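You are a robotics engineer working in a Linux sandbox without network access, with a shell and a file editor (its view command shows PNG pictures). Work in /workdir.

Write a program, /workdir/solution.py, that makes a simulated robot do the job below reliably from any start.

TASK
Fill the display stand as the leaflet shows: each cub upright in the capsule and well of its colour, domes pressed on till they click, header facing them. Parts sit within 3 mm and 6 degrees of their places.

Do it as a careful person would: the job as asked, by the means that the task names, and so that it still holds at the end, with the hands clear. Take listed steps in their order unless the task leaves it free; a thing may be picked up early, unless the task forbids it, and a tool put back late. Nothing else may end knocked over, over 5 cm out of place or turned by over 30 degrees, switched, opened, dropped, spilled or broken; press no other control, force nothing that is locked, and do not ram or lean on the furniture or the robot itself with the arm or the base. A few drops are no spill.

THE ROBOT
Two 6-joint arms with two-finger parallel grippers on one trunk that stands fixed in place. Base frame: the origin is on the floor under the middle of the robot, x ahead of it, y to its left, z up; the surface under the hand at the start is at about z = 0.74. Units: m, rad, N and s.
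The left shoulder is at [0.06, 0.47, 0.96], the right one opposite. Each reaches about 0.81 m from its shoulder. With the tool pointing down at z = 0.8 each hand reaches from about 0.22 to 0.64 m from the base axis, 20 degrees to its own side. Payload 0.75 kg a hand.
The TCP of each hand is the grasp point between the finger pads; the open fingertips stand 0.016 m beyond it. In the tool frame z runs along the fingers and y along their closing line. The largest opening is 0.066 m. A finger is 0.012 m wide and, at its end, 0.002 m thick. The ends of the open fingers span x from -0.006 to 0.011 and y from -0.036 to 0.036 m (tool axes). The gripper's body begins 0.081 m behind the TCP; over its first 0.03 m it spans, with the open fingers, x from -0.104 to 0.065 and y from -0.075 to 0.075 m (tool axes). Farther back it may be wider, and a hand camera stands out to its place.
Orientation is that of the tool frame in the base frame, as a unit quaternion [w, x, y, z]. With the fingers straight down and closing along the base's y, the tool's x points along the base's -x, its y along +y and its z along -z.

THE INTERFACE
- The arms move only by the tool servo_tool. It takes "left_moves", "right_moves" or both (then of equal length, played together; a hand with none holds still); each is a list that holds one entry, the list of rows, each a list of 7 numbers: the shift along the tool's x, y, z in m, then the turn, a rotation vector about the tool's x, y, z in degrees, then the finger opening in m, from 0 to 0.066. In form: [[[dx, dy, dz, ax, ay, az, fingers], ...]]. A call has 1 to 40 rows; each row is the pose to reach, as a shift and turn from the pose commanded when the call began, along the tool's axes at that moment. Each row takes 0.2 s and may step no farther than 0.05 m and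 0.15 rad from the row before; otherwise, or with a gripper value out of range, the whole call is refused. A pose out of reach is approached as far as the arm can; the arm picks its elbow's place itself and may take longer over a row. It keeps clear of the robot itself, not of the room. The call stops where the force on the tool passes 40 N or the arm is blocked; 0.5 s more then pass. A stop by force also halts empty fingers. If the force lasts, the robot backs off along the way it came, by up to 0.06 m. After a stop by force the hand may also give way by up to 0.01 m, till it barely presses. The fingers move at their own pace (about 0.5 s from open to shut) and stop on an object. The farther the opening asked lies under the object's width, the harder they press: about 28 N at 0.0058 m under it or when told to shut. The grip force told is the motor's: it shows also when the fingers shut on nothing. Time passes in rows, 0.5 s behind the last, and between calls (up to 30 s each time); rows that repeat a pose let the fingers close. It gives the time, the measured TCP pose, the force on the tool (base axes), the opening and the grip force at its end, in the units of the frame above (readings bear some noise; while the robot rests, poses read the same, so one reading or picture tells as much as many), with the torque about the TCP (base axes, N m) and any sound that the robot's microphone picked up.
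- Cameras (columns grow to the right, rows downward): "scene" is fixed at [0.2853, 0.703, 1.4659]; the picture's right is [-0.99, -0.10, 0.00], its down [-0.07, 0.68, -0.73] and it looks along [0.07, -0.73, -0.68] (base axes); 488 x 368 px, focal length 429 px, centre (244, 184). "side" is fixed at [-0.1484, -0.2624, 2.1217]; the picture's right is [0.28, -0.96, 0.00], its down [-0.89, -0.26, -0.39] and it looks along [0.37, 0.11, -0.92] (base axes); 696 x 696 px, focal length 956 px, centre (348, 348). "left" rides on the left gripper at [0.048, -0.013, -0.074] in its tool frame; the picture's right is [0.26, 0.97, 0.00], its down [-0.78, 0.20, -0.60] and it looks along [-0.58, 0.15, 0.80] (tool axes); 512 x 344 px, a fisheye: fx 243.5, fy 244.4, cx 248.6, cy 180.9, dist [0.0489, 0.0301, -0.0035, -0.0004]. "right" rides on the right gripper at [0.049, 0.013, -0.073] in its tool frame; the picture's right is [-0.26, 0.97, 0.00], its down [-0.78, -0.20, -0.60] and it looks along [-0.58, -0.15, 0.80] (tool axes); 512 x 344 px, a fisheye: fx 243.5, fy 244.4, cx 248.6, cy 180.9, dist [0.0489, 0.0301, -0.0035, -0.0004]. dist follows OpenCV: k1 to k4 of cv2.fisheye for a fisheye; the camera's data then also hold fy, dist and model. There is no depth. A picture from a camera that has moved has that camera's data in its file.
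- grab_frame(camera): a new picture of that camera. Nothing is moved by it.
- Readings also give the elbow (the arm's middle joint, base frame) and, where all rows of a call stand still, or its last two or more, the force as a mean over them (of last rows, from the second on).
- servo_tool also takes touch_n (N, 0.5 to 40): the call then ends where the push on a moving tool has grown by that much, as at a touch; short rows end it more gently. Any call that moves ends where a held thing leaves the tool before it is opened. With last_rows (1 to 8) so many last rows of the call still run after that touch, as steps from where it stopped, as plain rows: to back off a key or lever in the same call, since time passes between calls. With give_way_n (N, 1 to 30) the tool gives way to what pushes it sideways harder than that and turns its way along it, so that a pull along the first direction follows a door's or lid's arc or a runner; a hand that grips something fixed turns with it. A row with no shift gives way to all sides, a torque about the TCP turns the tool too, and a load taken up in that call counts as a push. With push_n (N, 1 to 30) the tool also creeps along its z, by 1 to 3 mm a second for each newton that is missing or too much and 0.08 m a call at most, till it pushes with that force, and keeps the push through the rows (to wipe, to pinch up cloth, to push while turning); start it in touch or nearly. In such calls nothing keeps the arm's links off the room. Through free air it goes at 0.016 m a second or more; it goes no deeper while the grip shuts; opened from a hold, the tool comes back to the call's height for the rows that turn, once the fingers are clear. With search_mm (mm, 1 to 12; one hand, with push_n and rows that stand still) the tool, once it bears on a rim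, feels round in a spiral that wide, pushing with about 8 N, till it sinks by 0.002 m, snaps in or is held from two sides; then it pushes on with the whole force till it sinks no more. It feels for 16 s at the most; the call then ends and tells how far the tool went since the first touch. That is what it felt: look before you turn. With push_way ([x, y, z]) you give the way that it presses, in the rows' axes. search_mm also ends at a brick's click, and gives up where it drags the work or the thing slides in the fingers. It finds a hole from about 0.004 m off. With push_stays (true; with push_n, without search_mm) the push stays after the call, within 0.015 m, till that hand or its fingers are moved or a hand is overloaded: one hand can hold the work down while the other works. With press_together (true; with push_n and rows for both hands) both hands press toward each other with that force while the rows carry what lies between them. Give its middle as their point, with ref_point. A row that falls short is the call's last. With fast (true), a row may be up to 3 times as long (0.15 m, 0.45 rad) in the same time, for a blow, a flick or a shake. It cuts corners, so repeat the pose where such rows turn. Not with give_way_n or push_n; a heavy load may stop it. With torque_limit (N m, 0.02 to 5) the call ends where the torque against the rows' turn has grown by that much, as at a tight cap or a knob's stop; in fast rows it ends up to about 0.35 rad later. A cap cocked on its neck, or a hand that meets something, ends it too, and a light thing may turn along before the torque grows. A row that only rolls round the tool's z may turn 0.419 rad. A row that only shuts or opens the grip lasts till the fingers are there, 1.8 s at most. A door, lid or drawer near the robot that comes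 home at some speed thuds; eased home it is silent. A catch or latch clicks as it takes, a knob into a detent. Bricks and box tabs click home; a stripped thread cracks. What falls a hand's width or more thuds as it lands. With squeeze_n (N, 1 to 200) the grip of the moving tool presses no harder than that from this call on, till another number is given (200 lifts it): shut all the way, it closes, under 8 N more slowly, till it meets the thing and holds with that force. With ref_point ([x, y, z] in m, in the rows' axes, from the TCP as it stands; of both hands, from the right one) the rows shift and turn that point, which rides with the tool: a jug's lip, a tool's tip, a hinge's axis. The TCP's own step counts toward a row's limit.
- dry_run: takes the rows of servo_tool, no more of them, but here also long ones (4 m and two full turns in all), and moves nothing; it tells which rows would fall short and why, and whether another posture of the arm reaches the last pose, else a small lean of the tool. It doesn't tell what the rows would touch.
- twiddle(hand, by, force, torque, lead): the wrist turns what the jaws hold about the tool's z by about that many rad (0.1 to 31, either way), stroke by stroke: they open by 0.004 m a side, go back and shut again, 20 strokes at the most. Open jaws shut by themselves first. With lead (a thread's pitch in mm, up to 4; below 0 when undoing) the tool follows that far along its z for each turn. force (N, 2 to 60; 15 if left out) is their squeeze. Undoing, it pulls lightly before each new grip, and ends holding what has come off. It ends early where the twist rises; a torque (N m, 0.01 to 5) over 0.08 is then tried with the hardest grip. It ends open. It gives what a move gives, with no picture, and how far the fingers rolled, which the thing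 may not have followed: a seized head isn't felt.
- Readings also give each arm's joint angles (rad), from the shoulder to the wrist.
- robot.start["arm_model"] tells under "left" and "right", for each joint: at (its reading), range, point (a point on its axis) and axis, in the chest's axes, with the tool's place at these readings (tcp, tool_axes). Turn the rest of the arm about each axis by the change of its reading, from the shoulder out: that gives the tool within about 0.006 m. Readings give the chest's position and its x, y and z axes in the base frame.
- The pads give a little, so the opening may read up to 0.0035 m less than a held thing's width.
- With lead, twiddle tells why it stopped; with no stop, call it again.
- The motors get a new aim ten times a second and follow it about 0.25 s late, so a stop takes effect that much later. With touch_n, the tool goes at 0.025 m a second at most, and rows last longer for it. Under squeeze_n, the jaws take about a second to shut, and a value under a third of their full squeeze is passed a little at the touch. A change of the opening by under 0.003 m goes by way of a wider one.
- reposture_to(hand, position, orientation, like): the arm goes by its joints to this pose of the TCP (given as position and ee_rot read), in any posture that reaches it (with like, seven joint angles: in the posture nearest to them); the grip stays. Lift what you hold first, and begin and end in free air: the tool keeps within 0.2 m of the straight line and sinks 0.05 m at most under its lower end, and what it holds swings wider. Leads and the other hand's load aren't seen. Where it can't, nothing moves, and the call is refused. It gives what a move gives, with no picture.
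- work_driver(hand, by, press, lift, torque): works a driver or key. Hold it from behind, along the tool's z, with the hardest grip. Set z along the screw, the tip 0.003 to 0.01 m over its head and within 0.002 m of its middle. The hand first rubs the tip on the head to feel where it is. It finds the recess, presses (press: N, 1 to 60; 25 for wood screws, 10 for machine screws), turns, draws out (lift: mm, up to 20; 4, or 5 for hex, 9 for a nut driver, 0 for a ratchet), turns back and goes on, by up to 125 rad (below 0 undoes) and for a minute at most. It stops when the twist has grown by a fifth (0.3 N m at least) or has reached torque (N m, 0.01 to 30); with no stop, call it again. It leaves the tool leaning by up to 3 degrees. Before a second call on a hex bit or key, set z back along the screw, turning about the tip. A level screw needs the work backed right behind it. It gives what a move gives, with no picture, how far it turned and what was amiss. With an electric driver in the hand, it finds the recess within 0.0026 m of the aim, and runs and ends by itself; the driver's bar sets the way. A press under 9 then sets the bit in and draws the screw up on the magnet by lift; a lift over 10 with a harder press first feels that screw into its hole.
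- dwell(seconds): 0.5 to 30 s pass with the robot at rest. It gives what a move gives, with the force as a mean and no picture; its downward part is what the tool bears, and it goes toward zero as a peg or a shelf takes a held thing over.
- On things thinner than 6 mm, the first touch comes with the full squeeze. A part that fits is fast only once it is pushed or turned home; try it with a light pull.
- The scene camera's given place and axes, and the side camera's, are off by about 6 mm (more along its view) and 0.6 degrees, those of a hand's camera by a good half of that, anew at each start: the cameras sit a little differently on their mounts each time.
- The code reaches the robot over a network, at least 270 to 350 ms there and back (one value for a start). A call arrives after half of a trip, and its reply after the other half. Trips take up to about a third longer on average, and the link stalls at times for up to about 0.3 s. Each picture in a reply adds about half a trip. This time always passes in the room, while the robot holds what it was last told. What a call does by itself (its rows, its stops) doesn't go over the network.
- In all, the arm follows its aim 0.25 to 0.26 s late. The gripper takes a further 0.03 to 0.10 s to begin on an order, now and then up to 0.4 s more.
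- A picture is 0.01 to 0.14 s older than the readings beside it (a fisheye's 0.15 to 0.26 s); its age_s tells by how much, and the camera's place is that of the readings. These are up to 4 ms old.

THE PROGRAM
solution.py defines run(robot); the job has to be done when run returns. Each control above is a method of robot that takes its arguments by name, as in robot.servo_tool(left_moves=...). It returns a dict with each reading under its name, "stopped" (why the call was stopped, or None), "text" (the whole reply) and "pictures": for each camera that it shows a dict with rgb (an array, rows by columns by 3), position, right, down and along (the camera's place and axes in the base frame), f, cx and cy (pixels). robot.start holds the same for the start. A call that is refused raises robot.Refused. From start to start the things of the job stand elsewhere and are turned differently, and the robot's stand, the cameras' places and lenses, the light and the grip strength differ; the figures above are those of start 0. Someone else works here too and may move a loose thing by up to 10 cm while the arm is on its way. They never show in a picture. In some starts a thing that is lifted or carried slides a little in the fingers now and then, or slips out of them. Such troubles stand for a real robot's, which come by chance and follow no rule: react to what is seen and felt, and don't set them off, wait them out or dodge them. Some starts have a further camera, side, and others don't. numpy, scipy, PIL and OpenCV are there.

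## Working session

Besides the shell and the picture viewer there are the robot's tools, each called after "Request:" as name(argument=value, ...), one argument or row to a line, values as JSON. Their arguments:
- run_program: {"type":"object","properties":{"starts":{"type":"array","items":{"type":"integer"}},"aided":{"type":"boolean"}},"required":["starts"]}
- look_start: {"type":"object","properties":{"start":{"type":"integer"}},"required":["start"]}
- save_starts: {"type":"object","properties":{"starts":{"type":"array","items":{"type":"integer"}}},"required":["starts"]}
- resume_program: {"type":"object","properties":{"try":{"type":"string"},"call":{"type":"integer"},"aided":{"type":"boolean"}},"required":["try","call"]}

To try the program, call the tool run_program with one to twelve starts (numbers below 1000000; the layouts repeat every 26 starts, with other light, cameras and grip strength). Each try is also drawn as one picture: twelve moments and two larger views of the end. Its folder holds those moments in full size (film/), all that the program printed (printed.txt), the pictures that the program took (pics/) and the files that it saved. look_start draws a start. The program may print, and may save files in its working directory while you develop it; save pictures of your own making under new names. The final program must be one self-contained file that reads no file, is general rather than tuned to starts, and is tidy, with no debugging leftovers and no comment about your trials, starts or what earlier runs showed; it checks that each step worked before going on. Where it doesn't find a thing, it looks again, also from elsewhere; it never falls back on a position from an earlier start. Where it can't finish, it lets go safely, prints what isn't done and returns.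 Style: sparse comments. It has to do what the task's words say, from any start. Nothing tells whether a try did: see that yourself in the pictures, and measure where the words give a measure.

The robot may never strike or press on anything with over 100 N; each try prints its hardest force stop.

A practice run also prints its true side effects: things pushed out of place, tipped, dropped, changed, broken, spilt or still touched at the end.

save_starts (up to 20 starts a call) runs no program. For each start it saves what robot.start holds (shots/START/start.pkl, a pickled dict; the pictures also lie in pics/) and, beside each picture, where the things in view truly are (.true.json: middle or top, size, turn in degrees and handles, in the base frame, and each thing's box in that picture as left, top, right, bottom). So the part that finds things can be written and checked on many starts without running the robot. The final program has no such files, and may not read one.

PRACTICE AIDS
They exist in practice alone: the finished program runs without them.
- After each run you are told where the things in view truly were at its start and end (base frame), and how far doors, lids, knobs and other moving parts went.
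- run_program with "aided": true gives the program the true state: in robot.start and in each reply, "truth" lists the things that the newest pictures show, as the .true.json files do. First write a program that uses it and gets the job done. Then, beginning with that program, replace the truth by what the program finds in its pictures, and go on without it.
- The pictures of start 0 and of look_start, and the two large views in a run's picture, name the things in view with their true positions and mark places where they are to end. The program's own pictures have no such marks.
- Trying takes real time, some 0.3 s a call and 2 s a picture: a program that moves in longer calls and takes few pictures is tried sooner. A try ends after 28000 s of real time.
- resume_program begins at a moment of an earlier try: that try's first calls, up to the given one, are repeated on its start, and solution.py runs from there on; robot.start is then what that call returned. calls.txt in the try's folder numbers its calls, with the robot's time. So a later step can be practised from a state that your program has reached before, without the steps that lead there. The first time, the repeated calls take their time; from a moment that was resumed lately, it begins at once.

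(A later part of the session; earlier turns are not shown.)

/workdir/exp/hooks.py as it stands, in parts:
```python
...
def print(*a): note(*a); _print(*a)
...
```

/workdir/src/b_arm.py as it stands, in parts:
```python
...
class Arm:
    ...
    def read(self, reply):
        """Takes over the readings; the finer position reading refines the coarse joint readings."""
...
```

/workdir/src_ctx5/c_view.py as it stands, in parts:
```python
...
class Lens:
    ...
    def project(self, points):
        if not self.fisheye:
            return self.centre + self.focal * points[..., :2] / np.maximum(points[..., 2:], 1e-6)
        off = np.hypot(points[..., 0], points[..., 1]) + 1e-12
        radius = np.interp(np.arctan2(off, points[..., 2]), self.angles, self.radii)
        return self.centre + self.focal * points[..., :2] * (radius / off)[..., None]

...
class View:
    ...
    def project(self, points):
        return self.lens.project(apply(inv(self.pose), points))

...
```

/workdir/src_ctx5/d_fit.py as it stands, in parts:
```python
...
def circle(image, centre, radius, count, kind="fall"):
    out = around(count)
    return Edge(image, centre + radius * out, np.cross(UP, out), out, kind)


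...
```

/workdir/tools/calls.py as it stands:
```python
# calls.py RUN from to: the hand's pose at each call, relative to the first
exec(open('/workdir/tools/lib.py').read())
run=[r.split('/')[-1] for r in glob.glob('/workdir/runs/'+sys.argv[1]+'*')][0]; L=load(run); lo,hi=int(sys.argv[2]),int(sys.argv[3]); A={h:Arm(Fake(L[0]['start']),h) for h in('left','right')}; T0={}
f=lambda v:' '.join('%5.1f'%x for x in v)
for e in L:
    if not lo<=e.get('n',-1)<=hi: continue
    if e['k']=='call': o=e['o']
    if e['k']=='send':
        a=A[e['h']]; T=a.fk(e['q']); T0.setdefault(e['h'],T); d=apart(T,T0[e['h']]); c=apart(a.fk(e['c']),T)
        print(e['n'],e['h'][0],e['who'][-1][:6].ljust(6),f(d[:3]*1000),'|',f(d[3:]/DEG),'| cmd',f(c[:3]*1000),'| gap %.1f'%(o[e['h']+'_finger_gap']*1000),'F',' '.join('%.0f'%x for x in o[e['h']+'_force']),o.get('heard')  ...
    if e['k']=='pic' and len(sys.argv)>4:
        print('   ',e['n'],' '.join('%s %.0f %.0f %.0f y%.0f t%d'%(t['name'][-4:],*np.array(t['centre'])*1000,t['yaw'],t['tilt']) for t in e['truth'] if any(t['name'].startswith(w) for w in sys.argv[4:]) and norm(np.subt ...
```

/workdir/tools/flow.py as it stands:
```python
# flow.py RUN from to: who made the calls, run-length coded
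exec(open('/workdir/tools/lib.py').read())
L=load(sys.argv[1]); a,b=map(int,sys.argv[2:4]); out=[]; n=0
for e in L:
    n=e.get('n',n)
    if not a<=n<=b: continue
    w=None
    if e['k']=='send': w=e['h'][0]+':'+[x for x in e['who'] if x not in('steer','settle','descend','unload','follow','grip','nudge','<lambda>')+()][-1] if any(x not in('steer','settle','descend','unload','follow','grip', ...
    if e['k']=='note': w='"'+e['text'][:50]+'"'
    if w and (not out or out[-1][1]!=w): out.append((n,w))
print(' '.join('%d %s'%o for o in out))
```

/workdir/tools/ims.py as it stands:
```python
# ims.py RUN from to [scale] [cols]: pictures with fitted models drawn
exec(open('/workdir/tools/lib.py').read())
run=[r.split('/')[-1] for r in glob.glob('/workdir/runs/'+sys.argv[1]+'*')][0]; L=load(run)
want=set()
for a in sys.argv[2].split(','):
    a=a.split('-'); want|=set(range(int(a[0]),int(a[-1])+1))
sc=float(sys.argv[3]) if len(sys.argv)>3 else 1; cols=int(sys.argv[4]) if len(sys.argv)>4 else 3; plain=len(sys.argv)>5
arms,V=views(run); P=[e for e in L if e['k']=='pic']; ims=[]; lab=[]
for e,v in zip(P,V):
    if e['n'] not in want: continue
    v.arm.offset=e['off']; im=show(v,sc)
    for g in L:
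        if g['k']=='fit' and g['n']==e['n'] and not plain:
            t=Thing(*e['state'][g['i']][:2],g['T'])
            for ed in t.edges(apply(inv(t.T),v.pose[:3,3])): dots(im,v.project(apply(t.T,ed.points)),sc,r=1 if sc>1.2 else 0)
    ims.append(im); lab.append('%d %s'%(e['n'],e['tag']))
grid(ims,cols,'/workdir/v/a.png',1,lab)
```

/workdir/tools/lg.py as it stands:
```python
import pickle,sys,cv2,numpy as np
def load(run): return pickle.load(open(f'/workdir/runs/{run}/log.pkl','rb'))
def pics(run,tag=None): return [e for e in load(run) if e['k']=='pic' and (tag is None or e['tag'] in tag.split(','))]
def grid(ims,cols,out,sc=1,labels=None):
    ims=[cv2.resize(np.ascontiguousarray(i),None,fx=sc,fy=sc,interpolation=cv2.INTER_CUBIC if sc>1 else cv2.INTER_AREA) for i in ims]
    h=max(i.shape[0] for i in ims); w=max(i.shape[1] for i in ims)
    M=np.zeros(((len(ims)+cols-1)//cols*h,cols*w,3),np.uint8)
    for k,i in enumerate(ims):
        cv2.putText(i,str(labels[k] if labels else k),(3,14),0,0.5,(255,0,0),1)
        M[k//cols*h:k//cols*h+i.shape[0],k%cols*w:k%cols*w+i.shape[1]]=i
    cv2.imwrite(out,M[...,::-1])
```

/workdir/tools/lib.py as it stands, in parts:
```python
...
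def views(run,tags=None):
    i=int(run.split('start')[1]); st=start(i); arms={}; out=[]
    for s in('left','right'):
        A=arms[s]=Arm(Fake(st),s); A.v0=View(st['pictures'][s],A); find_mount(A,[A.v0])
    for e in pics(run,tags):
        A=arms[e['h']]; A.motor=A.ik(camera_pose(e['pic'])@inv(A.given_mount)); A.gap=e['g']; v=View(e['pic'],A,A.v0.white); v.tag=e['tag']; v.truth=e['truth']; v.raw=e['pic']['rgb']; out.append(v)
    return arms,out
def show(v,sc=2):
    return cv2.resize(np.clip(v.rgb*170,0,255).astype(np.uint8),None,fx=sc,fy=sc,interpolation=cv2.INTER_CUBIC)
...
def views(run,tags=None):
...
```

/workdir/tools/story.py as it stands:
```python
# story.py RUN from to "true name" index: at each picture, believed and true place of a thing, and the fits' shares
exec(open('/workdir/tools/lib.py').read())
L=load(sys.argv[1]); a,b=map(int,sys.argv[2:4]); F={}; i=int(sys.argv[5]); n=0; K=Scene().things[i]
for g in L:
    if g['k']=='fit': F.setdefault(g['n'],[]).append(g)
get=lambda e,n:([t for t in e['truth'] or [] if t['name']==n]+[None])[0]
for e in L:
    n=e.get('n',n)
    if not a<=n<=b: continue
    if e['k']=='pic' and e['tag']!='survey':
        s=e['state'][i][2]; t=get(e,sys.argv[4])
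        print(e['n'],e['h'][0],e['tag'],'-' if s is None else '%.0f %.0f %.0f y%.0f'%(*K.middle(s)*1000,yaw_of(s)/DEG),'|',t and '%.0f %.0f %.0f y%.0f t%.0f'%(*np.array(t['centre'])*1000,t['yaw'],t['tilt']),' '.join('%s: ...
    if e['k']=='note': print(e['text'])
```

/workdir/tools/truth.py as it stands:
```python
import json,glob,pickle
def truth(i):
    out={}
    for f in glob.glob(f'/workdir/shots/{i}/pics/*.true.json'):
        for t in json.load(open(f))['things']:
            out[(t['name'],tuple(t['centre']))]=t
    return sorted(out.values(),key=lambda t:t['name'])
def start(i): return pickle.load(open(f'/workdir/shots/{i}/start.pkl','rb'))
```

Request:
run_program(
  starts=[0,17,20,22,25,13],
  aided=true,
)

```text
start 0: the program ran to its end; ended at 1555 s after 625 calls; force stops 0; side effects: none; picture: runs/029_start0/film.png
truly, at the start (base frame, m): display stand middle [0.499, -0.067, 0.759], turned -19.0 degrees; well insert middle [0.317, -0.052, 0.747], turned -81.0 degrees; header card middle [0.597, 0.255, 0.801], turned -64.0 degrees; pink capsule cup middle [0.548, -0.2, 0.751], turned -144.0 degrees; pink cub middle [0.327, 0.148, 0.758], turned -54.0 degrees; blue capsule cup middle [0.381, -0.489, 0.751], turned -74.0 degrees; blue cub middle [0.501, 0.056, 0.758], turned 168.0 degrees; yellow capsule cup middle [0.599, -0.467, 0.751], turned 86.0 degrees; yellow cub middle [0.379, 0.318, 0.75], turned 78.0 degrees; capsule dome middle [0.263, -0.267, 0.755], turned 142.0 degrees; capsule dome middle [0.43, -0.331, 0.759], turned 171.0 degrees; capsule dome middle [0.516, -0.388, 0.759], turned -90.0 degrees; capsule tray middle [0.44, -0.35, 0.748], turned -90.0 degrees; cub tray middle [0.454, 0.213, 0.748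], turned -103.0 degrees
truly, at the end (base frame, m): display stand middle [0.499, -0.066, 0.759], turned -18.0 degrees; well insert middle [0.496, -0.077, 0.755], turned -18.0 degrees; header card middle [0.537, 0.246, 0.762], turned -66.0 degrees; pink capsule cup middle [0.432, -0.056, 0.765], turned -117.0 degrees; pink cub middle [0.431, -0.056, 0.776], turned -18.0 degrees; blue capsule cup middle [0.496, -0.077, 0.765], turned -159.0 degrees; blue cub middle [0.496, -0.077, 0.776], turned -19.0 degrees; yellow capsule cup middle [0.561, -0.098, 0.765], turned 147.0 degrees; yellow cub middle [0.561, -0.1, 0.776], turned -17.0 degrees; capsule dome middle [0.432, -0.056, 0.787], turned -80.0 degrees; capsule dome middle [0.561, -0.098, 0.787], turned 48.0 degrees; capsule dome middle [0.496, -0.077, 0.787], turned -42.0 degrees; capsule tray middle [0.44, -0.35, 0.748], turned -90.0 degrees; gear tray middle [0.44, 0.655, 0.748], turned -90.0 degrees; double gear middle [0.475, 0.655, 0.75], turned -50.0 degrees; cub tray middle [0.454, 0.213, 0.748], turned -103.0 degrees
the card is not in the left hand
the card was not found
the card could not be put in place
not done: card
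calls 625 cpu 315 t 1555.3 MB 530

start 17: the program ran to its end; ended at 21482 s after 6855 calls; force stops 0; side effects: none; picture: runs/029_start17/film.png
truly, at the start (base frame, m): display stand middle [0.499, -0.078, 0.759], turned 102.0 degrees; well insert middle [0.358, -0.113, 0.747], turned 107.0 degrees; header card middle [0.663, 0.146, 0.801], turned -92.0 degrees; pink capsule cup middle [0.331, -0.413, 0.751], turned -24.0 degrees; pink cub middle [0.734, 0.187, 0.758], turned -180.0 degrees; blue capsule cup middle [0.532, -0.24, 0.751], turned -172.0 degrees; blue cub middle [0.476, 0.282, 0.758], turned -2.0 degrees; yellow capsule cup middle [0.525, -0.428, 0.755], turned 87.0 degrees; yellow cub middle [0.575, 0.069, 0.758], turned -13.0 degrees; capsule dome middle [0.619, -0.249, 0.755], turned -118.0 degrees; capsule dome middle [0.393, -0.536, 0.755], turned 156.0 degrees; capsule dome middle [0.456, -0.438, 0.759], turned -5.0 degrees; cub tray middle [0.47, 0.15, 0.748], turned -90.0 degrees; capsule tray middle [0.49, -0.4, 0.748], turned -90.0 degrees; card holder middle [0.661, 0.146, 0.752], turned -92.0 degrees; leaflet middle [0.782, -0.225, 0.873], turned -94.0 degrees
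truly, at the end (base frame, m): display stand middle [0.499, -0.078, 0.759], turned 102.0 degrees; well insert middle [0.51, -0.075, 0.755], turned 102.0 degrees; header card middle [0.663, 0.146, 0.801], turned -92.0 degrees; pink capsule cup middle [0.524, -0.142, 0.765], turned 159.0 degrees; pink cub middle [0.734, 0.187, 0.758], turned -180.0 degrees; blue capsule cup middle [0.51, -0.075, 0.765], turned -171.0 degrees; blue cub middle [0.476, 0.282, 0.758], turned -2.0 degrees; yellow capsule cup middle [0.497, -0.009, 0.765], turned -71.0 degrees; yellow cub middle [0.575, 0.069, 0.758], turned -13.0 degrees; capsule dome middle [0.619, -0.249, 0.755], turned -118.0 degrees; capsule dome middle [0.393, -0.536, 0.755], turned 156.0 degrees; capsule dome middle [0.456, -0.438, 0.759], turned -5.0 degrees; road wheel middle [0.455, 0.549, 0.751], turned -90.0 degrees; collar middle [0.454, 0.608, 0.75], turned -90.0 degrees; capsule tray middle [0.49, -0.4, 0.748], turned -90.0 degrees; gear tray middle [0.49, 0.605, 0.748], turned -90.0 degrees
the insert does not sit right
the pink cub could not be made out
the pink cub could not be made out
the pink cub could not be made out
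the pink cub could not be made out
the pink cub could not be made out
the pink cub could not be made out
the pink cub could not be made out
the pink cub could not be made out
the pink cub could not be put in place
not done: pink cub, blue cub, yellow cub, pink dome, blue dome, yellow dome, card
calls 6855 cpu 5648 t 21482.0 MB 2334

start 20: the program ran to its end; ended at 1504 s after 696 calls; force stops 0; side effects: none; picture: runs/029_start20/film.png
truly, at the start (base frame, m): display stand middle [0.47, -0.019, 0.759], turned -85.0 degrees; well insert middle [0.312, 0.037, 0.747], turned 95.0 degrees; header card middle [0.646, 0.246, 0.801], turned -112.0 degrees; pink capsule cup middle [0.44, -0.262, 0.755], turned -90.0 degrees; pink cub middle [0.582, 0.037, 0.758], turned 63.0 degrees; blue capsule cup middle [0.375, -0.436, 0.751], turned -56.0 degrees; blue cub middle [0.532, 0.157, 0.758], turned 3.0 degrees; yellow capsule cup middle [0.44, -0.174, 0.751], turned -175.0 degrees; yellow cub middle [0.304, 0.299, 0.758], turned -56.0 degrees; capsule dome middle [0.364, -0.338, 0.759], turned -90.0 degrees; capsule dome middle [0.307, -0.148, 0.755], turned 139.0 degrees; capsule dome middle [0.486, -0.36, 0.759], turned -96.0 degrees; capsule tray middle [0.44, -0.3, 0.748], turned -90.0 degrees; cub tray middle [0.42, 0.25, 0.748], turned -90.0 degrees; leaflet middle [0.76, -0.128, 0.873], turned -83.0 degrees; card holder middle [0.645, 0.246, 0.752], turned -112.0 degrees
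truly, at the end (base frame, m): display stand middle [0.476, -0.021, 0.759], turned -84.0 degrees; well insert middle [0.465, -0.021, 0.755], turned -84.0 degrees; header card middle [0.51, -0.017, 0.803], turned -84.0 degrees; pink capsule cup middle [0.458, 0.046, 0.765], turned -130.0 degrees; pink cub middle [0.457, 0.046, 0.776], turned -83.0 degrees; blue capsule cup middle [0.465, -0.021, 0.765], turned 115.0 degrees; blue cub middle [0.465, -0.022, 0.776], turned -79.0 degrees; yellow capsule cup middle [0.472, -0.089, 0.765], turned 31.0 degrees; yellow cub middle [0.471, -0.089, 0.776], turned -87.0 degrees; capsule dome middle [0.465, -0.021, 0.787], turned 116.0 degrees; capsule dome middle [0.458, 0.046, 0.787], turned -81.0 degrees; capsule dome middle [0.472, -0.089, 0.787], turned 99.0 degrees; road wheel middle [0.405, 0.649, 0.751], turned -90.0 degrees; drive gear middle [0.472, 0.645, 0.757], turned 30.0 degrees; capsule tray middle [0.44, -0.3, 0.748], turned -90.0 degrees; gear tray middle [0.44, 0.705, 0.748], turned -90.0 degrees
the card does not sit right
done
calls 696 cpu 265 t 1504.1 MB 394

start 22: the program ran to its end; ended at 1800 s after 832 calls; force stops 0; side effects: none; picture: runs/029_start22/film.png
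truly, at the start (base frame, m): display stand middle [0.558, -0.004, 0.759], turned 45.0 degrees; well insert middle [0.37, -0.015, 0.747], turned -93.0 degrees; header card middle [0.615, 0.273, 0.801], turned -100.0 degrees; pink capsule cup middle [0.329, -0.178, 0.751], turned 106.0 degrees; pink cub middle [0.352, 0.204, 0.758], turned -173.0 degrees; blue capsule cup middle [0.615, -0.161, 0.751], turned 72.0 degrees; blue cub middle [0.514, 0.177, 0.762], turned 3.0 degrees; yellow capsule cup middle [0.439, -0.329, 0.755], turned 94.0 degrees; yellow cub middle [0.764, 0.267, 0.758], turned -110.0 degrees; capsule dome middle [0.458, -0.175, 0.755], turned 109.0 degrees; capsule dome middle [0.529, -0.288, 0.759], turned 145.0 degrees; capsule dome middle [0.608, -0.337, 0.759], turned -15.0 degrees; capsule tray middle [0.511, -0.336, 0.748], turned -94.0 degrees; cub tray middle [0.494, 0.24, 0.748], turned -85.0 degrees
truly, at the end (base frame, m): display stand middle [0.548, -0.019, 0.759], turned 42.0 degrees; well insert middle [0.556, -0.027, 0.755], turned 42.0 degrees; header card middle [0.523, 0.008, 0.803], turned 42.0 degrees; pink capsule cup middle [0.506, -0.073, 0.765], turned -7.0 degrees; pink cub middle [0.507, -0.073, 0.776], turned 37.0 degrees; blue capsule cup middle [0.556, -0.027, 0.765], turned 121.0 degrees; blue cub middle [0.552, -0.032, 0.777], turned 43.0 degrees; yellow capsule cup middle [0.606, 0.018, 0.765], turned 61.0 degrees; yellow cub middle [0.607, 0.019, 0.776], turned 43.0 degrees; capsule dome middle [0.506, -0.073, 0.787], turned 25.0 degrees; capsule dome middle [0.556, -0.027, 0.787], turned 128.0 degrees; capsule dome middle [0.606, 0.018, 0.787], turned 129.0 degrees; road wheel middle [0.455, 0.649, 0.751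], turned -90.0 degrees; drive gear middle [0.522, 0.645, 0.757], turned 30.0 degrees; capsule tray middle [0.511, -0.336, 0.748], turned -94.0 degrees; gear tray middle [0.49, 0.705, 0.748], turned -90.0 degrees
the card would not go into its seat
done
calls 832 cpu 341 t 1800.0 MB 433

start 25: the program ran to its end; ended at 355 s after 118 calls; force stops 0; side effects: none; picture: runs/029_start25/film.png
truly, at the start (base frame, m): display stand middle [0.366, 0.039, 0.759], turned -84.0 degrees; well insert middle [0.232, 0.008, 0.747], turned -93.0 degrees; header card middle [0.482, 0.307, 0.801], turned -88.0 degrees; pink capsule cup middle [0.413, -0.228, 0.755], turned -110.0 degrees; pink cub middle [0.21, 0.203, 0.758], turned -95.0 degrees; blue capsule cup middle [0.241, -0.3, 0.755], turned -111.0 degrees; blue cub middle [0.422, 0.216, 0.758], turned -85.0 degrees; yellow capsule cup middle [0.307, -0.384, 0.751], turned -78.0 degrees; yellow cub middle [0.492, 0.154, 0.758], turned 10.0 degrees; capsule dome middle [0.358, -0.124, 0.755], turned -146.0 degrees; capsule dome middle [0.313, -0.217, 0.759], turned -75.0 degrees; capsule dome middle [0.471, -0.056, 0.755], turned -38.0 degrees; cub tray middle [0.32, 0.3, 0.748], turned -90.0 degrees; card holder middle [0.481, 0.307, 0.752], turned -88.0 degrees; capsule tray middle [0.34, -0.25, 0.748], turned -90.0 degrees; leaflet middle [0.631, -0.092, 0.873], turned -87.0 degrees
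truly, at the end (base frame, m): display stand middle [0.366, 0.039, 0.759], turned -84.0 degrees; well insert middle [0.232, 0.008, 0.747], turned -93.0 degrees; header card middle [0.482, 0.307, 0.801], turned -88.0 degrees; pink capsule cup middle [0.413, -0.228, 0.755], turned -110.0 degrees; pink cub middle [0.21, 0.203, 0.758], turned -95.0 degrees; blue capsule cup middle [0.241, -0.3, 0.755], turned -111.0 degrees; blue cub middle [0.422, 0.216, 0.758], turned -85.0 degrees; yellow capsule cup middle [0.307, -0.384, 0.751], turned -78.0 degrees; yellow cub middle [0.492, 0.154, 0.758], turned 10.0 degrees; capsule dome middle [0.358, -0.124, 0.755], turned -146.0 degrees; capsule dome middle [0.313, -0.217, 0.759], turned -75.0 degrees; capsule dome middle [0.471, -0.056, 0.755], turned -38.0 degrees; road wheel middle [0.305, 0.699, 0.751], turned -90.0 degrees; cub tray middle [0.32, 0.3, 0.748], turned -90.0 degrees; capsule tray middle [0.34, -0.25, 0.748], turned -90.0 degrees; gear tray middle [0.34, 0.755, 0.748], turned -90.0 degrees
no hand can get at the insert
no hand can get at the insert
no hand can get at the insert
no hand can get at the insert
no hand can get at the insert
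no hand can get at the insert
no hand can get at the insert
no hand can get at the insert
the insert could not be put in place
not done: insert, pink cup, blue cup, yellow cup, pink cub, blue cub, yellow cub, pink dome, blue dome, yellow dome, card
calls 118 cpu 127 t 354.6 MB 512

start 13: the program ran to its end; ended at 1210 s after 549 calls; force stops 0; side effects: none; picture: runs/029_start13/film.png
truly, at the start (base frame, m): display stand middle [0.487, -0.016, 0.759], turned 176.0 degrees; well insert middle [0.308, -0.029, 0.747], turned 82.0 degrees; header card middle [0.588, 0.235, 0.801], turned -77.0 degrees; pink capsule cup middle [0.574, -0.229, 0.751], turned 35.0 degrees; pink cub middle [0.29, 0.318, 0.758], turned -136.0 degrees; blue capsule cup middle [0.48, -0.196, 0.751], turned -166.0 degrees; blue cub middle [0.309, 0.24, 0.758], turned -37.0 degrees; yellow capsule cup middle [0.362, -0.372, 0.755], turned -76.0 degrees; yellow cub middle [0.497, 0.127, 0.758], turned 179.0 degrees; capsule dome middle [0.26, -0.373, 0.755], turned 106.0 degrees; capsule dome middle [0.336, -0.482, 0.755], turned 176.0 degrees; capsule dome middle [0.516, -0.354, 0.759], turned 22.0 degrees; cub tray middle [0.42, 0.2, 0.748], turned -90.0 degrees; card holder middle [0.586, 0.235, 0.752], turned -77.0 degrees; capsule tray middle [0.44, -0.35, 0.748], turned -90.0 degrees
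truly, at the end (base frame, m): display stand middle [0.491, -0.013, 0.759], turned 176.0 degrees; well insert middle [0.492, -0.001, 0.755], turned 176.0 degrees; header card middle [0.488, -0.05, 0.803], turned 176.0 degrees; pink capsule cup middle [0.56, -0.007, 0.765], turned -4.0 degrees; pink cub middle [0.56, -0.006, 0.776], turned 178.0 degrees; blue capsule cup middle [0.492, -0.002, 0.765], turned 132.0 degrees; blue cub middle [0.492, 0.0, 0.776], turned 176.0 degrees; yellow capsule cup middle [0.424, 0.004, 0.765], turned 118.0 degrees; yellow cub middle [0.424, 0.005, 0.776], turned 176.0 degrees; capsule dome middle [0.492, -0.002, 0.787], turned -38.0 degrees; capsule dome middle [0.56, -0.007, 0.787], turned 114.0 degrees; capsule dome middle [0.424, 0.004, 0.787], turned 76.0 degrees; road wheel middle [0.405, 0.599, 0.751], turned -90.0 degrees; collar middle [0.404, 0.658, 0.75], turned -90.0 degrees; drive gear middle [0.472, 0.595, 0.757], turned 30.0 degrees; capsule tray middle [0.44, -0.35, 0.748], turned -90.0 degrees
done
calls 549 cpu 209 t 1210.0 MB 374
```

```bash
cd /workdir && export OMP_NUM_THREADS=1 && du -sh runs/029* && df -h . | tail -1 && for s in 0 20 22 13; do python tools/sum.py 029_start$s v | grep -v "^ *[0-9]* \(pink\|blue\|yellow\) cup" ; done 2>&1 | cut -c1-120
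```

```text
166M	runs/029_start0
145M	runs/029_start13
2.3G	runs/029_start17
187M	runs/029_start20
222M	runs/029_start22
48M	runs/029_start25
/dev/vda        252G  9.5G   72G  12% /
== 029_start0
   82 insert 0.5 0.5 0.8 0. q | true 0.8 0.0 t0 y0
   211 pink cub 1.2 -0.4 1.4 -0.1 q | true 0.4 -0.5 t0 y0
   293 blue cub 0.6 1.7 0.4 0. q | true 1.4 -0.5 t0 y0
   380 yellow cub 0.5 0.7 0.5 2. q | true 2.2 -0.5 t0 y0
   413 capsule pink dome [ 0.8 -0.1 2.4 -1. ]
   417 pink dome 1. 0.9 2.3 1.5 q | true 1.2 -0.5 t0
   446 capsule blue dome [ 0.9 3. 0.4 -5.1]
   449 capsule blue dome [0.9 2.7 1. 1.1]
   453 blue dome 1. 3.2 0.1 0. q | true 1.4 -0.5 t0
   479 capsule yellow dome [0.4 5.7 1.2 1.1]
   483 yellow dome 0.4 3.7 0.6 1.2 q | true 0.9 -0.5 t0
   498 STOP ['steer', 'steer'] stopped in row 8 (left hand): the held thing left the tool; the commanded pose is now the
   498 the card is not in the left hand
   625 the card was not found
   625 the card could not be put in place
   625 not done: card
== 029_start20
   78 insert 0.1 -0.5 0.6 -0. q | true 0.2 0.0 t0 y0
   230 pink cub 0.4 -0.1 1.3 -1.5 q | true 0.9 -0.5 t0 y0
   279 blue cub 0.5 0.5 0.4 -0.2 q | true 1.3 -0.5 t0 y0
   341 yellow cub 0.4 0.3 0.5 -1.2 q | true 0.8 -0.5 t0 y0
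   372 capsule pink dome [ 0.9 -0.6 3.4 -4.8]
   375 capsule pink dome [ 0.6 -0.5 1.4 0. ]
   379 pink dome 0.3 0. 0.9 1.5 q | true 0.2 -0.5 t0
   416 capsule blue dome None
   420 blue dome 1.5 2.3 1.3 5.2 q | true 0.8 -0.5 t0
   458 capsule yellow dome None
   462 yellow dome 1.1 2.3 1.2 -3.1 q | true 0.8 -0.5 t0
   589 card 1.3 -3.3 0.2 0. q | true 2.2 0.0 t2 y0
   589 the card does not sit right
   694 card 1.5 -1.9 1.3 0.2 q | true 1.8 0.0 t2 y0
   696 done
== 029_start22
   93 insert 0.4 -0.5 0.1 -0.1 q | true 0.1 0.0 t0 y0
   254 pink cub 1. -0.6 1.1 -2.6 q | true 1.2 -0.5 t0 y-2
   287 blue cub 1.3 0.9 1.2 -7.9 q | true 1.2 -0.5 t0 y-8
   349 yellow cub 1.1 0. 1.1 6.7 q | true 1.8 -0.5 t0 y4
   377 capsule pink dome [ 1.3 0.3 1.9 -3. ]
   381 capsule pink dome [1.2 0.5 1. 1. ]
   385 pink dome 1. 1.1 2. 0.8 q | true 1.7 -0.5 t0
   423 capsule blue dome [ 1.1 2. 2. -2.9]
   426 capsule blue dome [ 1.1 2. 2.8 -0.7]
   430 blue dome 1.2 1.8 1.5 -0.3 q | true 0.2 -0.5 t0
   512 capsule yellow dome [0.6 1.3 4. 5.7]
   515 capsule yellow dome [0.6 1.3 3.7 0.1]
   519 yellow dome 0.6 1.9 2.1 0.7 q | true 1.2 -0.5 t0
   688 the card would not go into its seat
   826 card 1.3 -1. 1.1 0. q | true 0.9 0.0 t2 y0
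   832 done
== 029_start13
   74 insert 0.1 0.4 1.3 0. q | true 0.3 0.0 t0 y0
   262 pink cub 0.1 -0.8 1.1 1.4 q | true 1.6 -0.5 t0 y1
   305 blue cub 0.4 0.7 1.1 -1.1 q | true 1.8 -0.5 t0 y0
   336 yellow cub 0.8 1.1 1.4 0.3 q | true 1.5 -0.5 t0 y1
   378 capsule pink dome [ 0.3 -0.2 2.7 2.4]
   382 pink dome 0.1 0.9 0.4 2.7 q | true 0.7 -0.5 t0
   408 capsule blue dome [0.3 2.5 0.4 0.1]
   412 blue dome 0.3 2.3 0.5 0.4 q | true 1.2 -0.5 t0
   448 capsule yellow dome [0.9 3. 2. 0.1]
   452 yellow dome 0.9 3. 0.3 -0. q | true 1.5 -0.5 t0
   546 card 2.2 0. 1. 0. q | true 1.2 0.0 t2 y0
   549 done
```

```bash
cd /workdir && export OMP_NUM_THREADS=1 && ls -la runs/029_start17 | head; python - <<'E'
import pickle
L=pickle.load(open('/workdir/runs/029_start17/log.pkl','rb')); out=[]
for e in L:
    if e.get('n',0)>520: break
    out.append(e)
pickle.dump(out,open('/workdir/runs/029_start17/log.pkl','wb'))
E
rm -rf runs/029_start17/pics; python tools/sum.py 029_start17 v; python tools/flow.py 029_start17 150 520 | cut -c1-900; python tools/story.py 029_start17 215 420 "pink cub" 5 | head -40
```

```text
total 1656224
drwxr-xr-x  4 agent agent       4096 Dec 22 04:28 .
drwxr-xr-x 66 agent agent       4096 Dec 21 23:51 ..
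-rw-r--r--  1 agent agent     173457 Jan  1  1970 calls.txt
drwxr-xr-x  2 agent agent       4096 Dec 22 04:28 film
-rw-r--r--  1 agent agent    1500069 Jan  1  1970 film.png
-rw-r--r--  1 agent agent 1693930383 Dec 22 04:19 log.pkl
drwxr-xr-x  2 agent agent     233472 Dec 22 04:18 pics
-rw-r--r--  1 agent agent        469 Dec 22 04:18 printed.txt
-rw-r--r--  1 agent agent     100127 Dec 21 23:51 solution.py
== 029_start17
   74 insert 0.2 0.3 1.8 0.2 q | true 0.3 0.0 t0 y0
   74 the insert does not sit right
   123 insert 0.8 0.2 1.4 0. q | true 1.0 0.0 t0 y0
   153 pink cup 0.2 -0.2 1.1 -0. q | true 0.2 -0.5 t0
   195 blue cup 0.1 -0.2 0.7 -0. q | true 0.7 -0.5 t0
   224 yellow cup 0.3 0.1 1.2 0. q | true 1.2 -0.5 t0
150 r:release 151 r:rise 153 "placed pink cup [ 0.2 -0.2  1.1 -0. ]" 156 r:travel 158 r:pick 163 r:take 164 r:rise 167 r:travel 169 r:put_in 190 r:lower 192 r:release 193 r:rise 195 "placed blue cup [ 0.1 -0.2  0.7 -0. ]" 197 r:travel 199 r:pick 203 r:take 204 r:rise 208 r:travel 210 r:put_in 219 r:lower 221 r:release 222 r:rise 224 "placed yellow cup [0.3 0.1 1.2 0. ]" 225 r:travel 226 l:travel 235 r:travel 242 l:travel 261 r:travel 280 l:travel 289 r:travel 296 l:travel 315 r:travel 334 l:travel 354 r:travel 374 l:travel 393 r:travel 412 l:travel 421 r:travel 428 l:travel 447 r:travel 466 l:travel 486 r:travel 506 l:travel
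217 r see_both 512 537 758 y0 | 734 187 758 y-180 t0 cup:0.83 sta:0.76
220 r see_both 512 537 758 y0 | 734 187 758 y-180 t0 cup:0.85 sta:0.76
224 r check 512 537 758 y0 | 734 187 758 y-180 t0 sta:0.82 cup:0.98
placed yellow cup [0.3 0.1 1.2 0. ]
227 l approach 512 537 758 y0 | 734 187 758 y-180 t0 cub:0.25 cub:0.27 cub:0.23 cub:0.22 cub:0.19
229 l look_around 512 537 758 y0 | 734 187 758 y-180 t0 
231 l look_around 512 537 758 y0 | 734 187 758 y-180 t0 
233 l look_around 512 537 758 y0 | 734 187 758 y-180 t0 
236 r look_around 520 -148 778 y101 | 734 187 758 y-180 t0 cub:0.24 cub:0.24 cub:0.22 cub:0.18 cub:0.25
238 r look_around 520 -148 778 y101 | 734 187 758 y-180 t0 cub:0.29 cub:0.30 cub:0.28 cub:0.27 cub:0.30
240 r look_around 520 -148 778 y101 | 734 187 758 y-180 t0 cub:0.27 cub:0.26 cub:0.28 cub:0.19 cub:0.28
281 l approach 512 537 758 y0 | 734 187 758 y-180 t0 cub:0.21 cub:0.29 cub:0.24 cub:0.29 cub:0.18
283 l look_around 512 537 758 y0 | 734 187 758 y-180 t0 
285 l look_around 512 537 758 y0 | 734 187 758 y-180 t0 
287 l look_around 512 537 758 y0 | 734 187 758 y-180 t0 
290 r look_around 520 -148 778 y101 | 734 187 758 y-180 t0 cub:0.23 cub:0.23 cub:0.23 cub:0.20 cub:0.24
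292 r look_around 520 -148 778 y101 | 734 187 758 y-180 t0 cub:0.29 cub:0.28 cub:0.29 cub:0.20 cub:0.32
294 r look_around 520 -148 778 y101 | 734 187 758 y-180 t0 cub:0.30 cub:0.28 cub:0.30 cub:0.23 cub:0.31
413 l approach 515 537 758 y0 | 734 187 758 y-180 t0 cub:0.26 cub:0.27 cub:0.24 cub:0.26 cub:0.18
415 l look_around 515 537 758 y0 | 734 187 758 y-180 t0 
417 l look_around 515 537 758 y0 | 734 187 758 y-180 t0 
419 l look_around 515 537 758 y0 | 734 187 758 y-180 t0 
```

```bash
cd /workdir && export OMP_NUM_THREADS=1 && cat > v/c17.py <<'E'
exec(open('/workdir/tools/lib.py').read())
L=load('029_start17'); arms,V=views('029_start17'); P=[e for e in L if e['k']=='pic']
S=[(e,v) for e,v in zip(P,V) if e['tag']=='survey']; print([e['n'] for e,v in S])
ims=[];lab=[]
for e,v in S[:9]+S[18:27]:
    v.arm.offset=P[30]['off'] if P[30]['h']==e['h'] else [p for p in P[20:] if p['h']==e['h']][-1]['off']
    im=show(v,0.62); 
    for p,c in(((.734,.187,.76),(255,0,0)),((.512,.537,.76),(0,0,255))):
        uv=v.project(np.array(p)); cv2.circle(im,tuple((uv*.62).astype(int).tolist()),9,c,1)
    ims.append(im); lab.append(str(e['n']))
grid(ims,5,'/workdir/v/a.png',1,lab)
E
python v/c17.py
```

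```text
[4, 6, 8, 10, 12, 14, 16, 18, 20, 23, 25, 27, 29, 31, 33, 35, 37, 39, 243, 245, 247, 249, 251, 253, 255, 257, 259, 262, 264, 266, 268, 270, 272, 274, 276, 278, 297, 299, 301, 303, 305, 307, 309, 311, 313, 316, 318, 320, 322, 324, 326, 328, 330, 332, 335, 337, 339, 341, 343, 345, 347, 349, 352, 355, 357, 359, 361, 363, 365, 367, 369, 372, 375, 377, 379, 381, 383, 385, 387, 389, 391, 394, 396, 398, 400, 402, 404, 406, 408, 410, 429, 431, 433, 435, 437, 439, 441, 443, 445, 448, 450, 452, 454, 456, 458, 460, 462, 464, 467, 469, 471, 473, 475, 477, 479, 481, 484, 487, 489, 491, 493, 495, 497, 499, 501, 504, 507, 509, 511, 513, 515, 517, 519]
```

View /workdir/v/a.png

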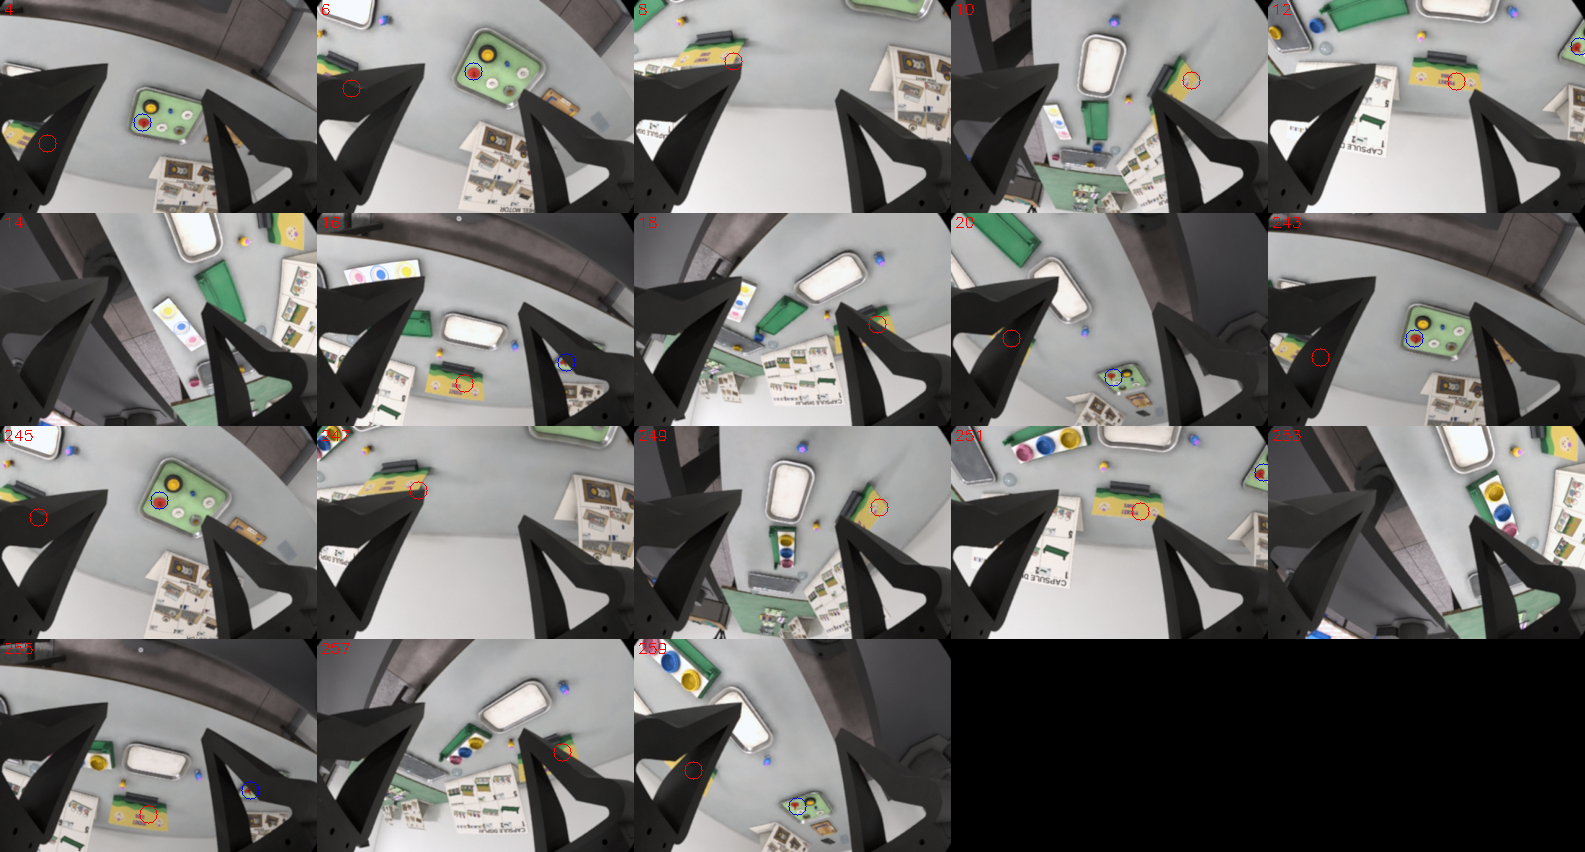

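```bash
cd /workdir && export OMP_NUM_THREADS=1 && python tools/calls.py 029_start0 485 500 header | cut -c1-160; python tools/story.py 029_start0 485 510 "header card" 11;  python tools/ims.py 029_start0 486-506 1 3
```

```text
485 r follow   0.0   0.0   0.0 |   0.0   0.0   0.0 | cmd  -0.9  -2.3   0.2 | gap 64.1 F 6 0 3  
486 l follow   0.0   0.0   0.0 |   0.0   0.0   0.0 | cmd   2.8  -1.2   0.1 | gap 65.8 F -8 8 -1  
    487 card 597 255 801 y-64 t2
488 l follow  83.7  59.9 -27.8 | -61.5  28.7  85.8 | cmd   6.3   2.4   2.4 | gap 29.8 F -11 2 0  
489 l steer   91.3  61.2 -56.0 | -61.4  27.8  86.6 | cmd   4.4   3.7   0.9 | gap 29.8 F -10 2 3  
    490 card 597 255 801 y-64 t2
491 l steer   95.5  61.2 -67.2 | -62.0  27.3  86.0 | cmd  -2.4   5.3  -4.2 | gap 29.8 F 3 -1 4  
492 l unload  97.5  61.4 -65.3 | -62.1  26.8  85.4 | cmd   3.5   0.6   7.9 | gap 29.8 F -8 1 -1  
493 l steer   92.6  62.7 -69.0 | -62.0  26.8  85.9 | cmd   0.5   0.9  11.5 | gap 29.8 F 14 -2 -4  
494 l unload  94.8  62.2 -66.0 | -62.3  26.6  85.5 | cmd   3.4   1.2   6.8 | gap 29.8 F -9 2 -2  
495 l grip    94.3  61.3 -65.7 | -62.2  26.7  85.4 | cmd   3.9   2.1   6.5 | gap 1.4 F -6 1 0  
496 l steer   93.6  56.6 -57.2 | -61.8  26.7  85.6 | cmd   1.5   0.5  12.5 | gap 1.7 F 11 -1 -5  
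497 l steer   94.8  56.3 -43.2 | -61.1  27.0  85.6 | cmd   5.6   1.9  17.4 | gap 1.7 F -2 -1 -6  
498 l steer   92.9  55.7  -9.3 | -62.7  26.5  85.0 | cmd  -0.0   0.0   0.0 | gap 0.0 F 3 0 1  stopped in row 8 (left hand): the held t
499 l steer   92.6  55.7   1.5 | -61.5  27.3  85.7 | cmd   2.1  -0.3  13.2 | gap 0.0 F 0 0 -6  
500 l steer   91.0  55.4  37.8 | -62.8  26.7  85.0 | cmd   3.3   0.3  11.6 | gap 0.0 F 4 0 -5  
487 l face_card 587 258 801 y-64 | 597 255 801 y-64 t2 car:0.89
490 l pick 591 260 800 y-64 | 597 255 801 y-64 t2 
the card is not in the left hand
503 l look_around 594 257 856 y-64 | 537 246 762 y-66 t95 
505 l look_around 594 257 856 y-64 | 537 246 762 y-66 t95 
508 l look_around 594 257 856 y-64 | 537 246 762 y-66 t95 
```

View /workdir/v/a.png

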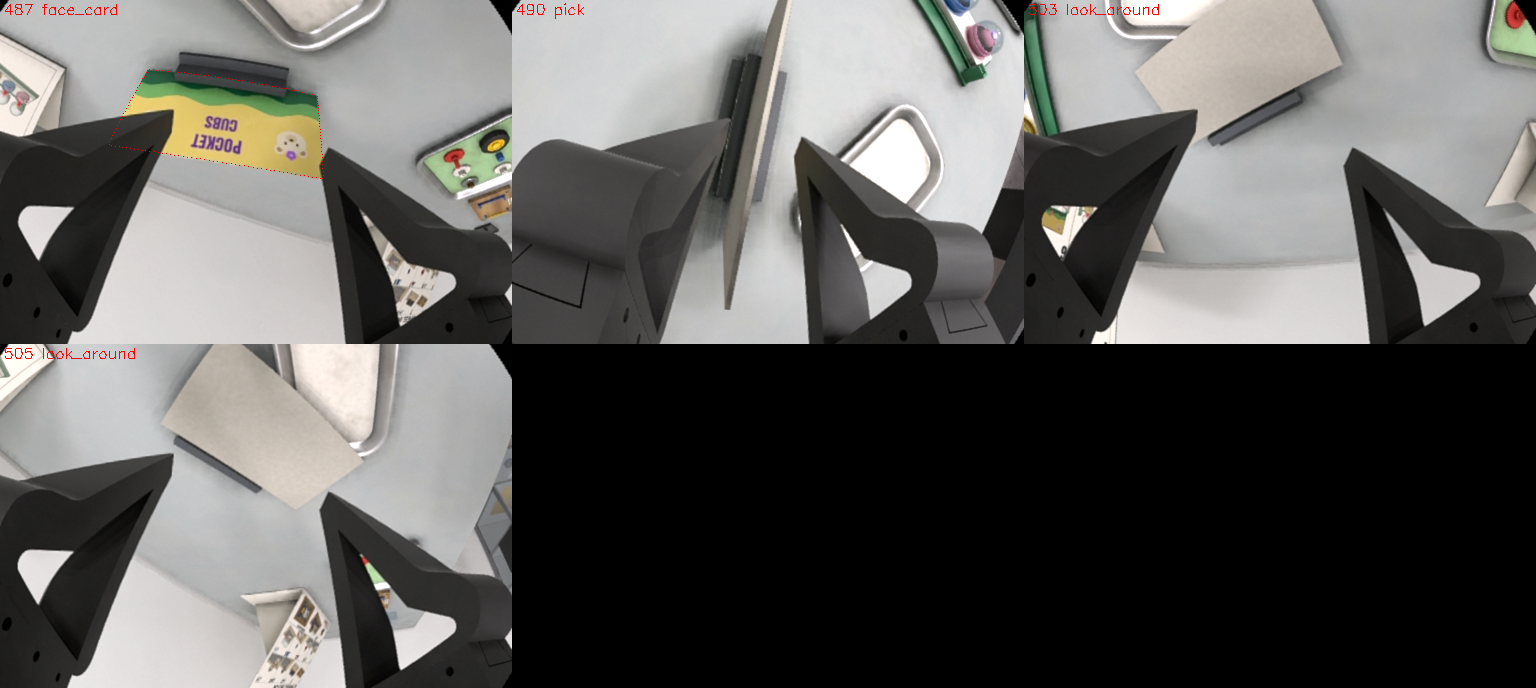

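```bash
cd /workdir && export OMP_NUM_THREADS=1 && cat tools/slips.py; python tools/slips.py 02 2>&1 | cut -c1-170 | tail -30; grep -h "left the tool" runs/0*/calls.txt | head; head -c 1500 runs/029_start0/calls.txt; sed -n 496,500p runs/029_start0/calls.txt | cut -c1-300
```

```text
# slips.py RUNPREFIXES: changes of the finger gap, and of the true pose in the hand, while carrying
exec(open('/workdir/tools/lib.py').read())
for d in sorted(sum([glob.glob('/workdir/runs/'+a+'*/log.pkl') for a in sys.argv[1:]],[])):
    run=d.split('/')[-2]; L=load(run); last={}; out=[]; carries=0
    for e in L:
        if e['k']!='call': continue
        o=e['o']
        for h in('left','right'):
            g,f=o[h+'_finger_gap'],o[h+'_grip_force']
            if h in last and last[h][1]>15 and f>15 and last[h][0]>.001:
                if 'follow' in e['who']: carries+=1
                if abs(g-last[h][0])>.00035 and not {'descend','bear_down','unload','lower'}&set(e['who']): out.append('%d%s %s %.1f>%.1f'%(e['n'],h[0],e['who'][-2][:5],last[h][0]*1000,g*1000))
            last[h]=(g,f)
    print(run,carries,'; '.join(out))
021_start1 0 
021_start3 0 
021_start4 0 
022_start0 11 105r trave 47.1>46.3; 228r steer 19.3>18.5
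022_start1 24 146r trave 46.7>45.7; 219l steer 19.1>18.7
024_start1 12 270l steer 19.2>18.8; 280l steer 18.8>0.2
024_start3 12 
024_start4 20 
025_start1 20 
025_start20 40 287l trave 19.4>18.8; 418l steer 3.0>1.5; 641l steer 1.4>2.2; 642l steer 2.2>3.9
025_start5 28 89r relea 53.3>64.6; 584r steer 48.9>48.1
025_start9 16 458l steer 2.9>1.4
027_start0 9 238l trave 18.3>16.2; 239l trave 16.2>0.1
027_start16 30 
027_start20 30 408l steer 5.4>1.5
027_start22 46 
027_start23 29 329l steer 18.5>18.1; 342l steer 18.1>17.6
027_start8 21 227l steer 17.9>17.2; 333l steer 18.1>17.7; 477l steer 1.7>1.2
028_start0 6 
028_start20 14 124r trave 46.4>45.8; 435l steer 6.1>1.8
028_start22 9 
028_start25 6 142r steer 46.7>46.0
028_start7 18 
028_start9 14 487l steer 2.9>1.3
029_start0 11 98r trave 47.3>46.9; 465r trave 47.7>47.1; 498l steer 1.7>0.0
029_start13 24 462l steer 1.7>1.2
029_start17 9 
029_start20 22 435r steer 48.7>48.2; 472l steer 2.6>1.6
029_start22 24 
029_start25 0 
1 5.8 s servo_tool
2 9.3 s servo_tool
3 10.8 s servo_tool
4 11.2 s grab_frame
5 13.9 s servo_tool
6 14.3 s grab_frame
7 17.2 s servo_tool
8 17.6 s grab_frame
9 22.0 s servo_tool
10 22.4 s grab_frame
11 27.0 s servo_tool
12 27.4 s grab_frame
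13 33.4 s servo_tool
14 33.7 s grab_frame
15 40.1 s servo_tool
16 40.5 s grab_frame
17 44.5 s servo_tool
18 44.8 s grab_frame
19 50.4 s servo_tool
20 50.8 s grab_frame
21 55.8 s servo_tool
22 57.3 s servo_tool
23 57.7 s grab_frame
24 60.4 s servo_tool
25 60.8 s grab_frame
26 64.0 s servo_tool
27 64.3 s grab_frame
28 68.8 s servo_tool
29 69.2 s grab_frame
30 73.9 s servo_tool
31 74.2 s grab_frame
32 80.3 s servo_tool
33 80.6 s grab_frame
34 87.0 s servo_tool
35 87.3 s grab_frame
36 91.5 s servo_tool
37 91.8 s grab_frame
38 97.4 s servo_tool
39 97.7 s grab_frame
40 102.8 s servo_tool
41 138.2 s servo_tool
42 138.5 s grab_frame
43 141.6 s servo_tool
44 141.9 s grab_frame
45 144.4 s servo_tool
46 146.3 s servo_tool
47 148.0 s servo_tool
48 150.3 s servo_tool
49 153.1 s servo_tool
50 153.5 s grab_frame
51 158.0 s servo_tool
52 164.5 s servo_tool
53 164.9 s grab_frame
54 165.4 s grab_frame
55 169.7 s servo_tool
56 170.1 s grab_frame
57 170.7 s grab_frame
58 173.8 s servo_tool
59 175.7 s servo_tool
60 176.1 s grab_frame
61 176.6 s grab_frame
62 179.4 s servo_tool
63 181.3 s servo_tool
64 181.6 s grab_frame
65 182.1 s grab_frame
66 184.9 s servo_tool
67 186.9 s servo_tool
68 188.8 s servo_tool
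69 189.1 s grab_frame
70 189.6 s grab_frame
71 192.4 s496 1179.4 s servo_tool
497 1181.9 s servo_tool
498 1184.8 s servo_tool
499 1187.3 s servo_tool
500 1190.0 s servo_tool
```

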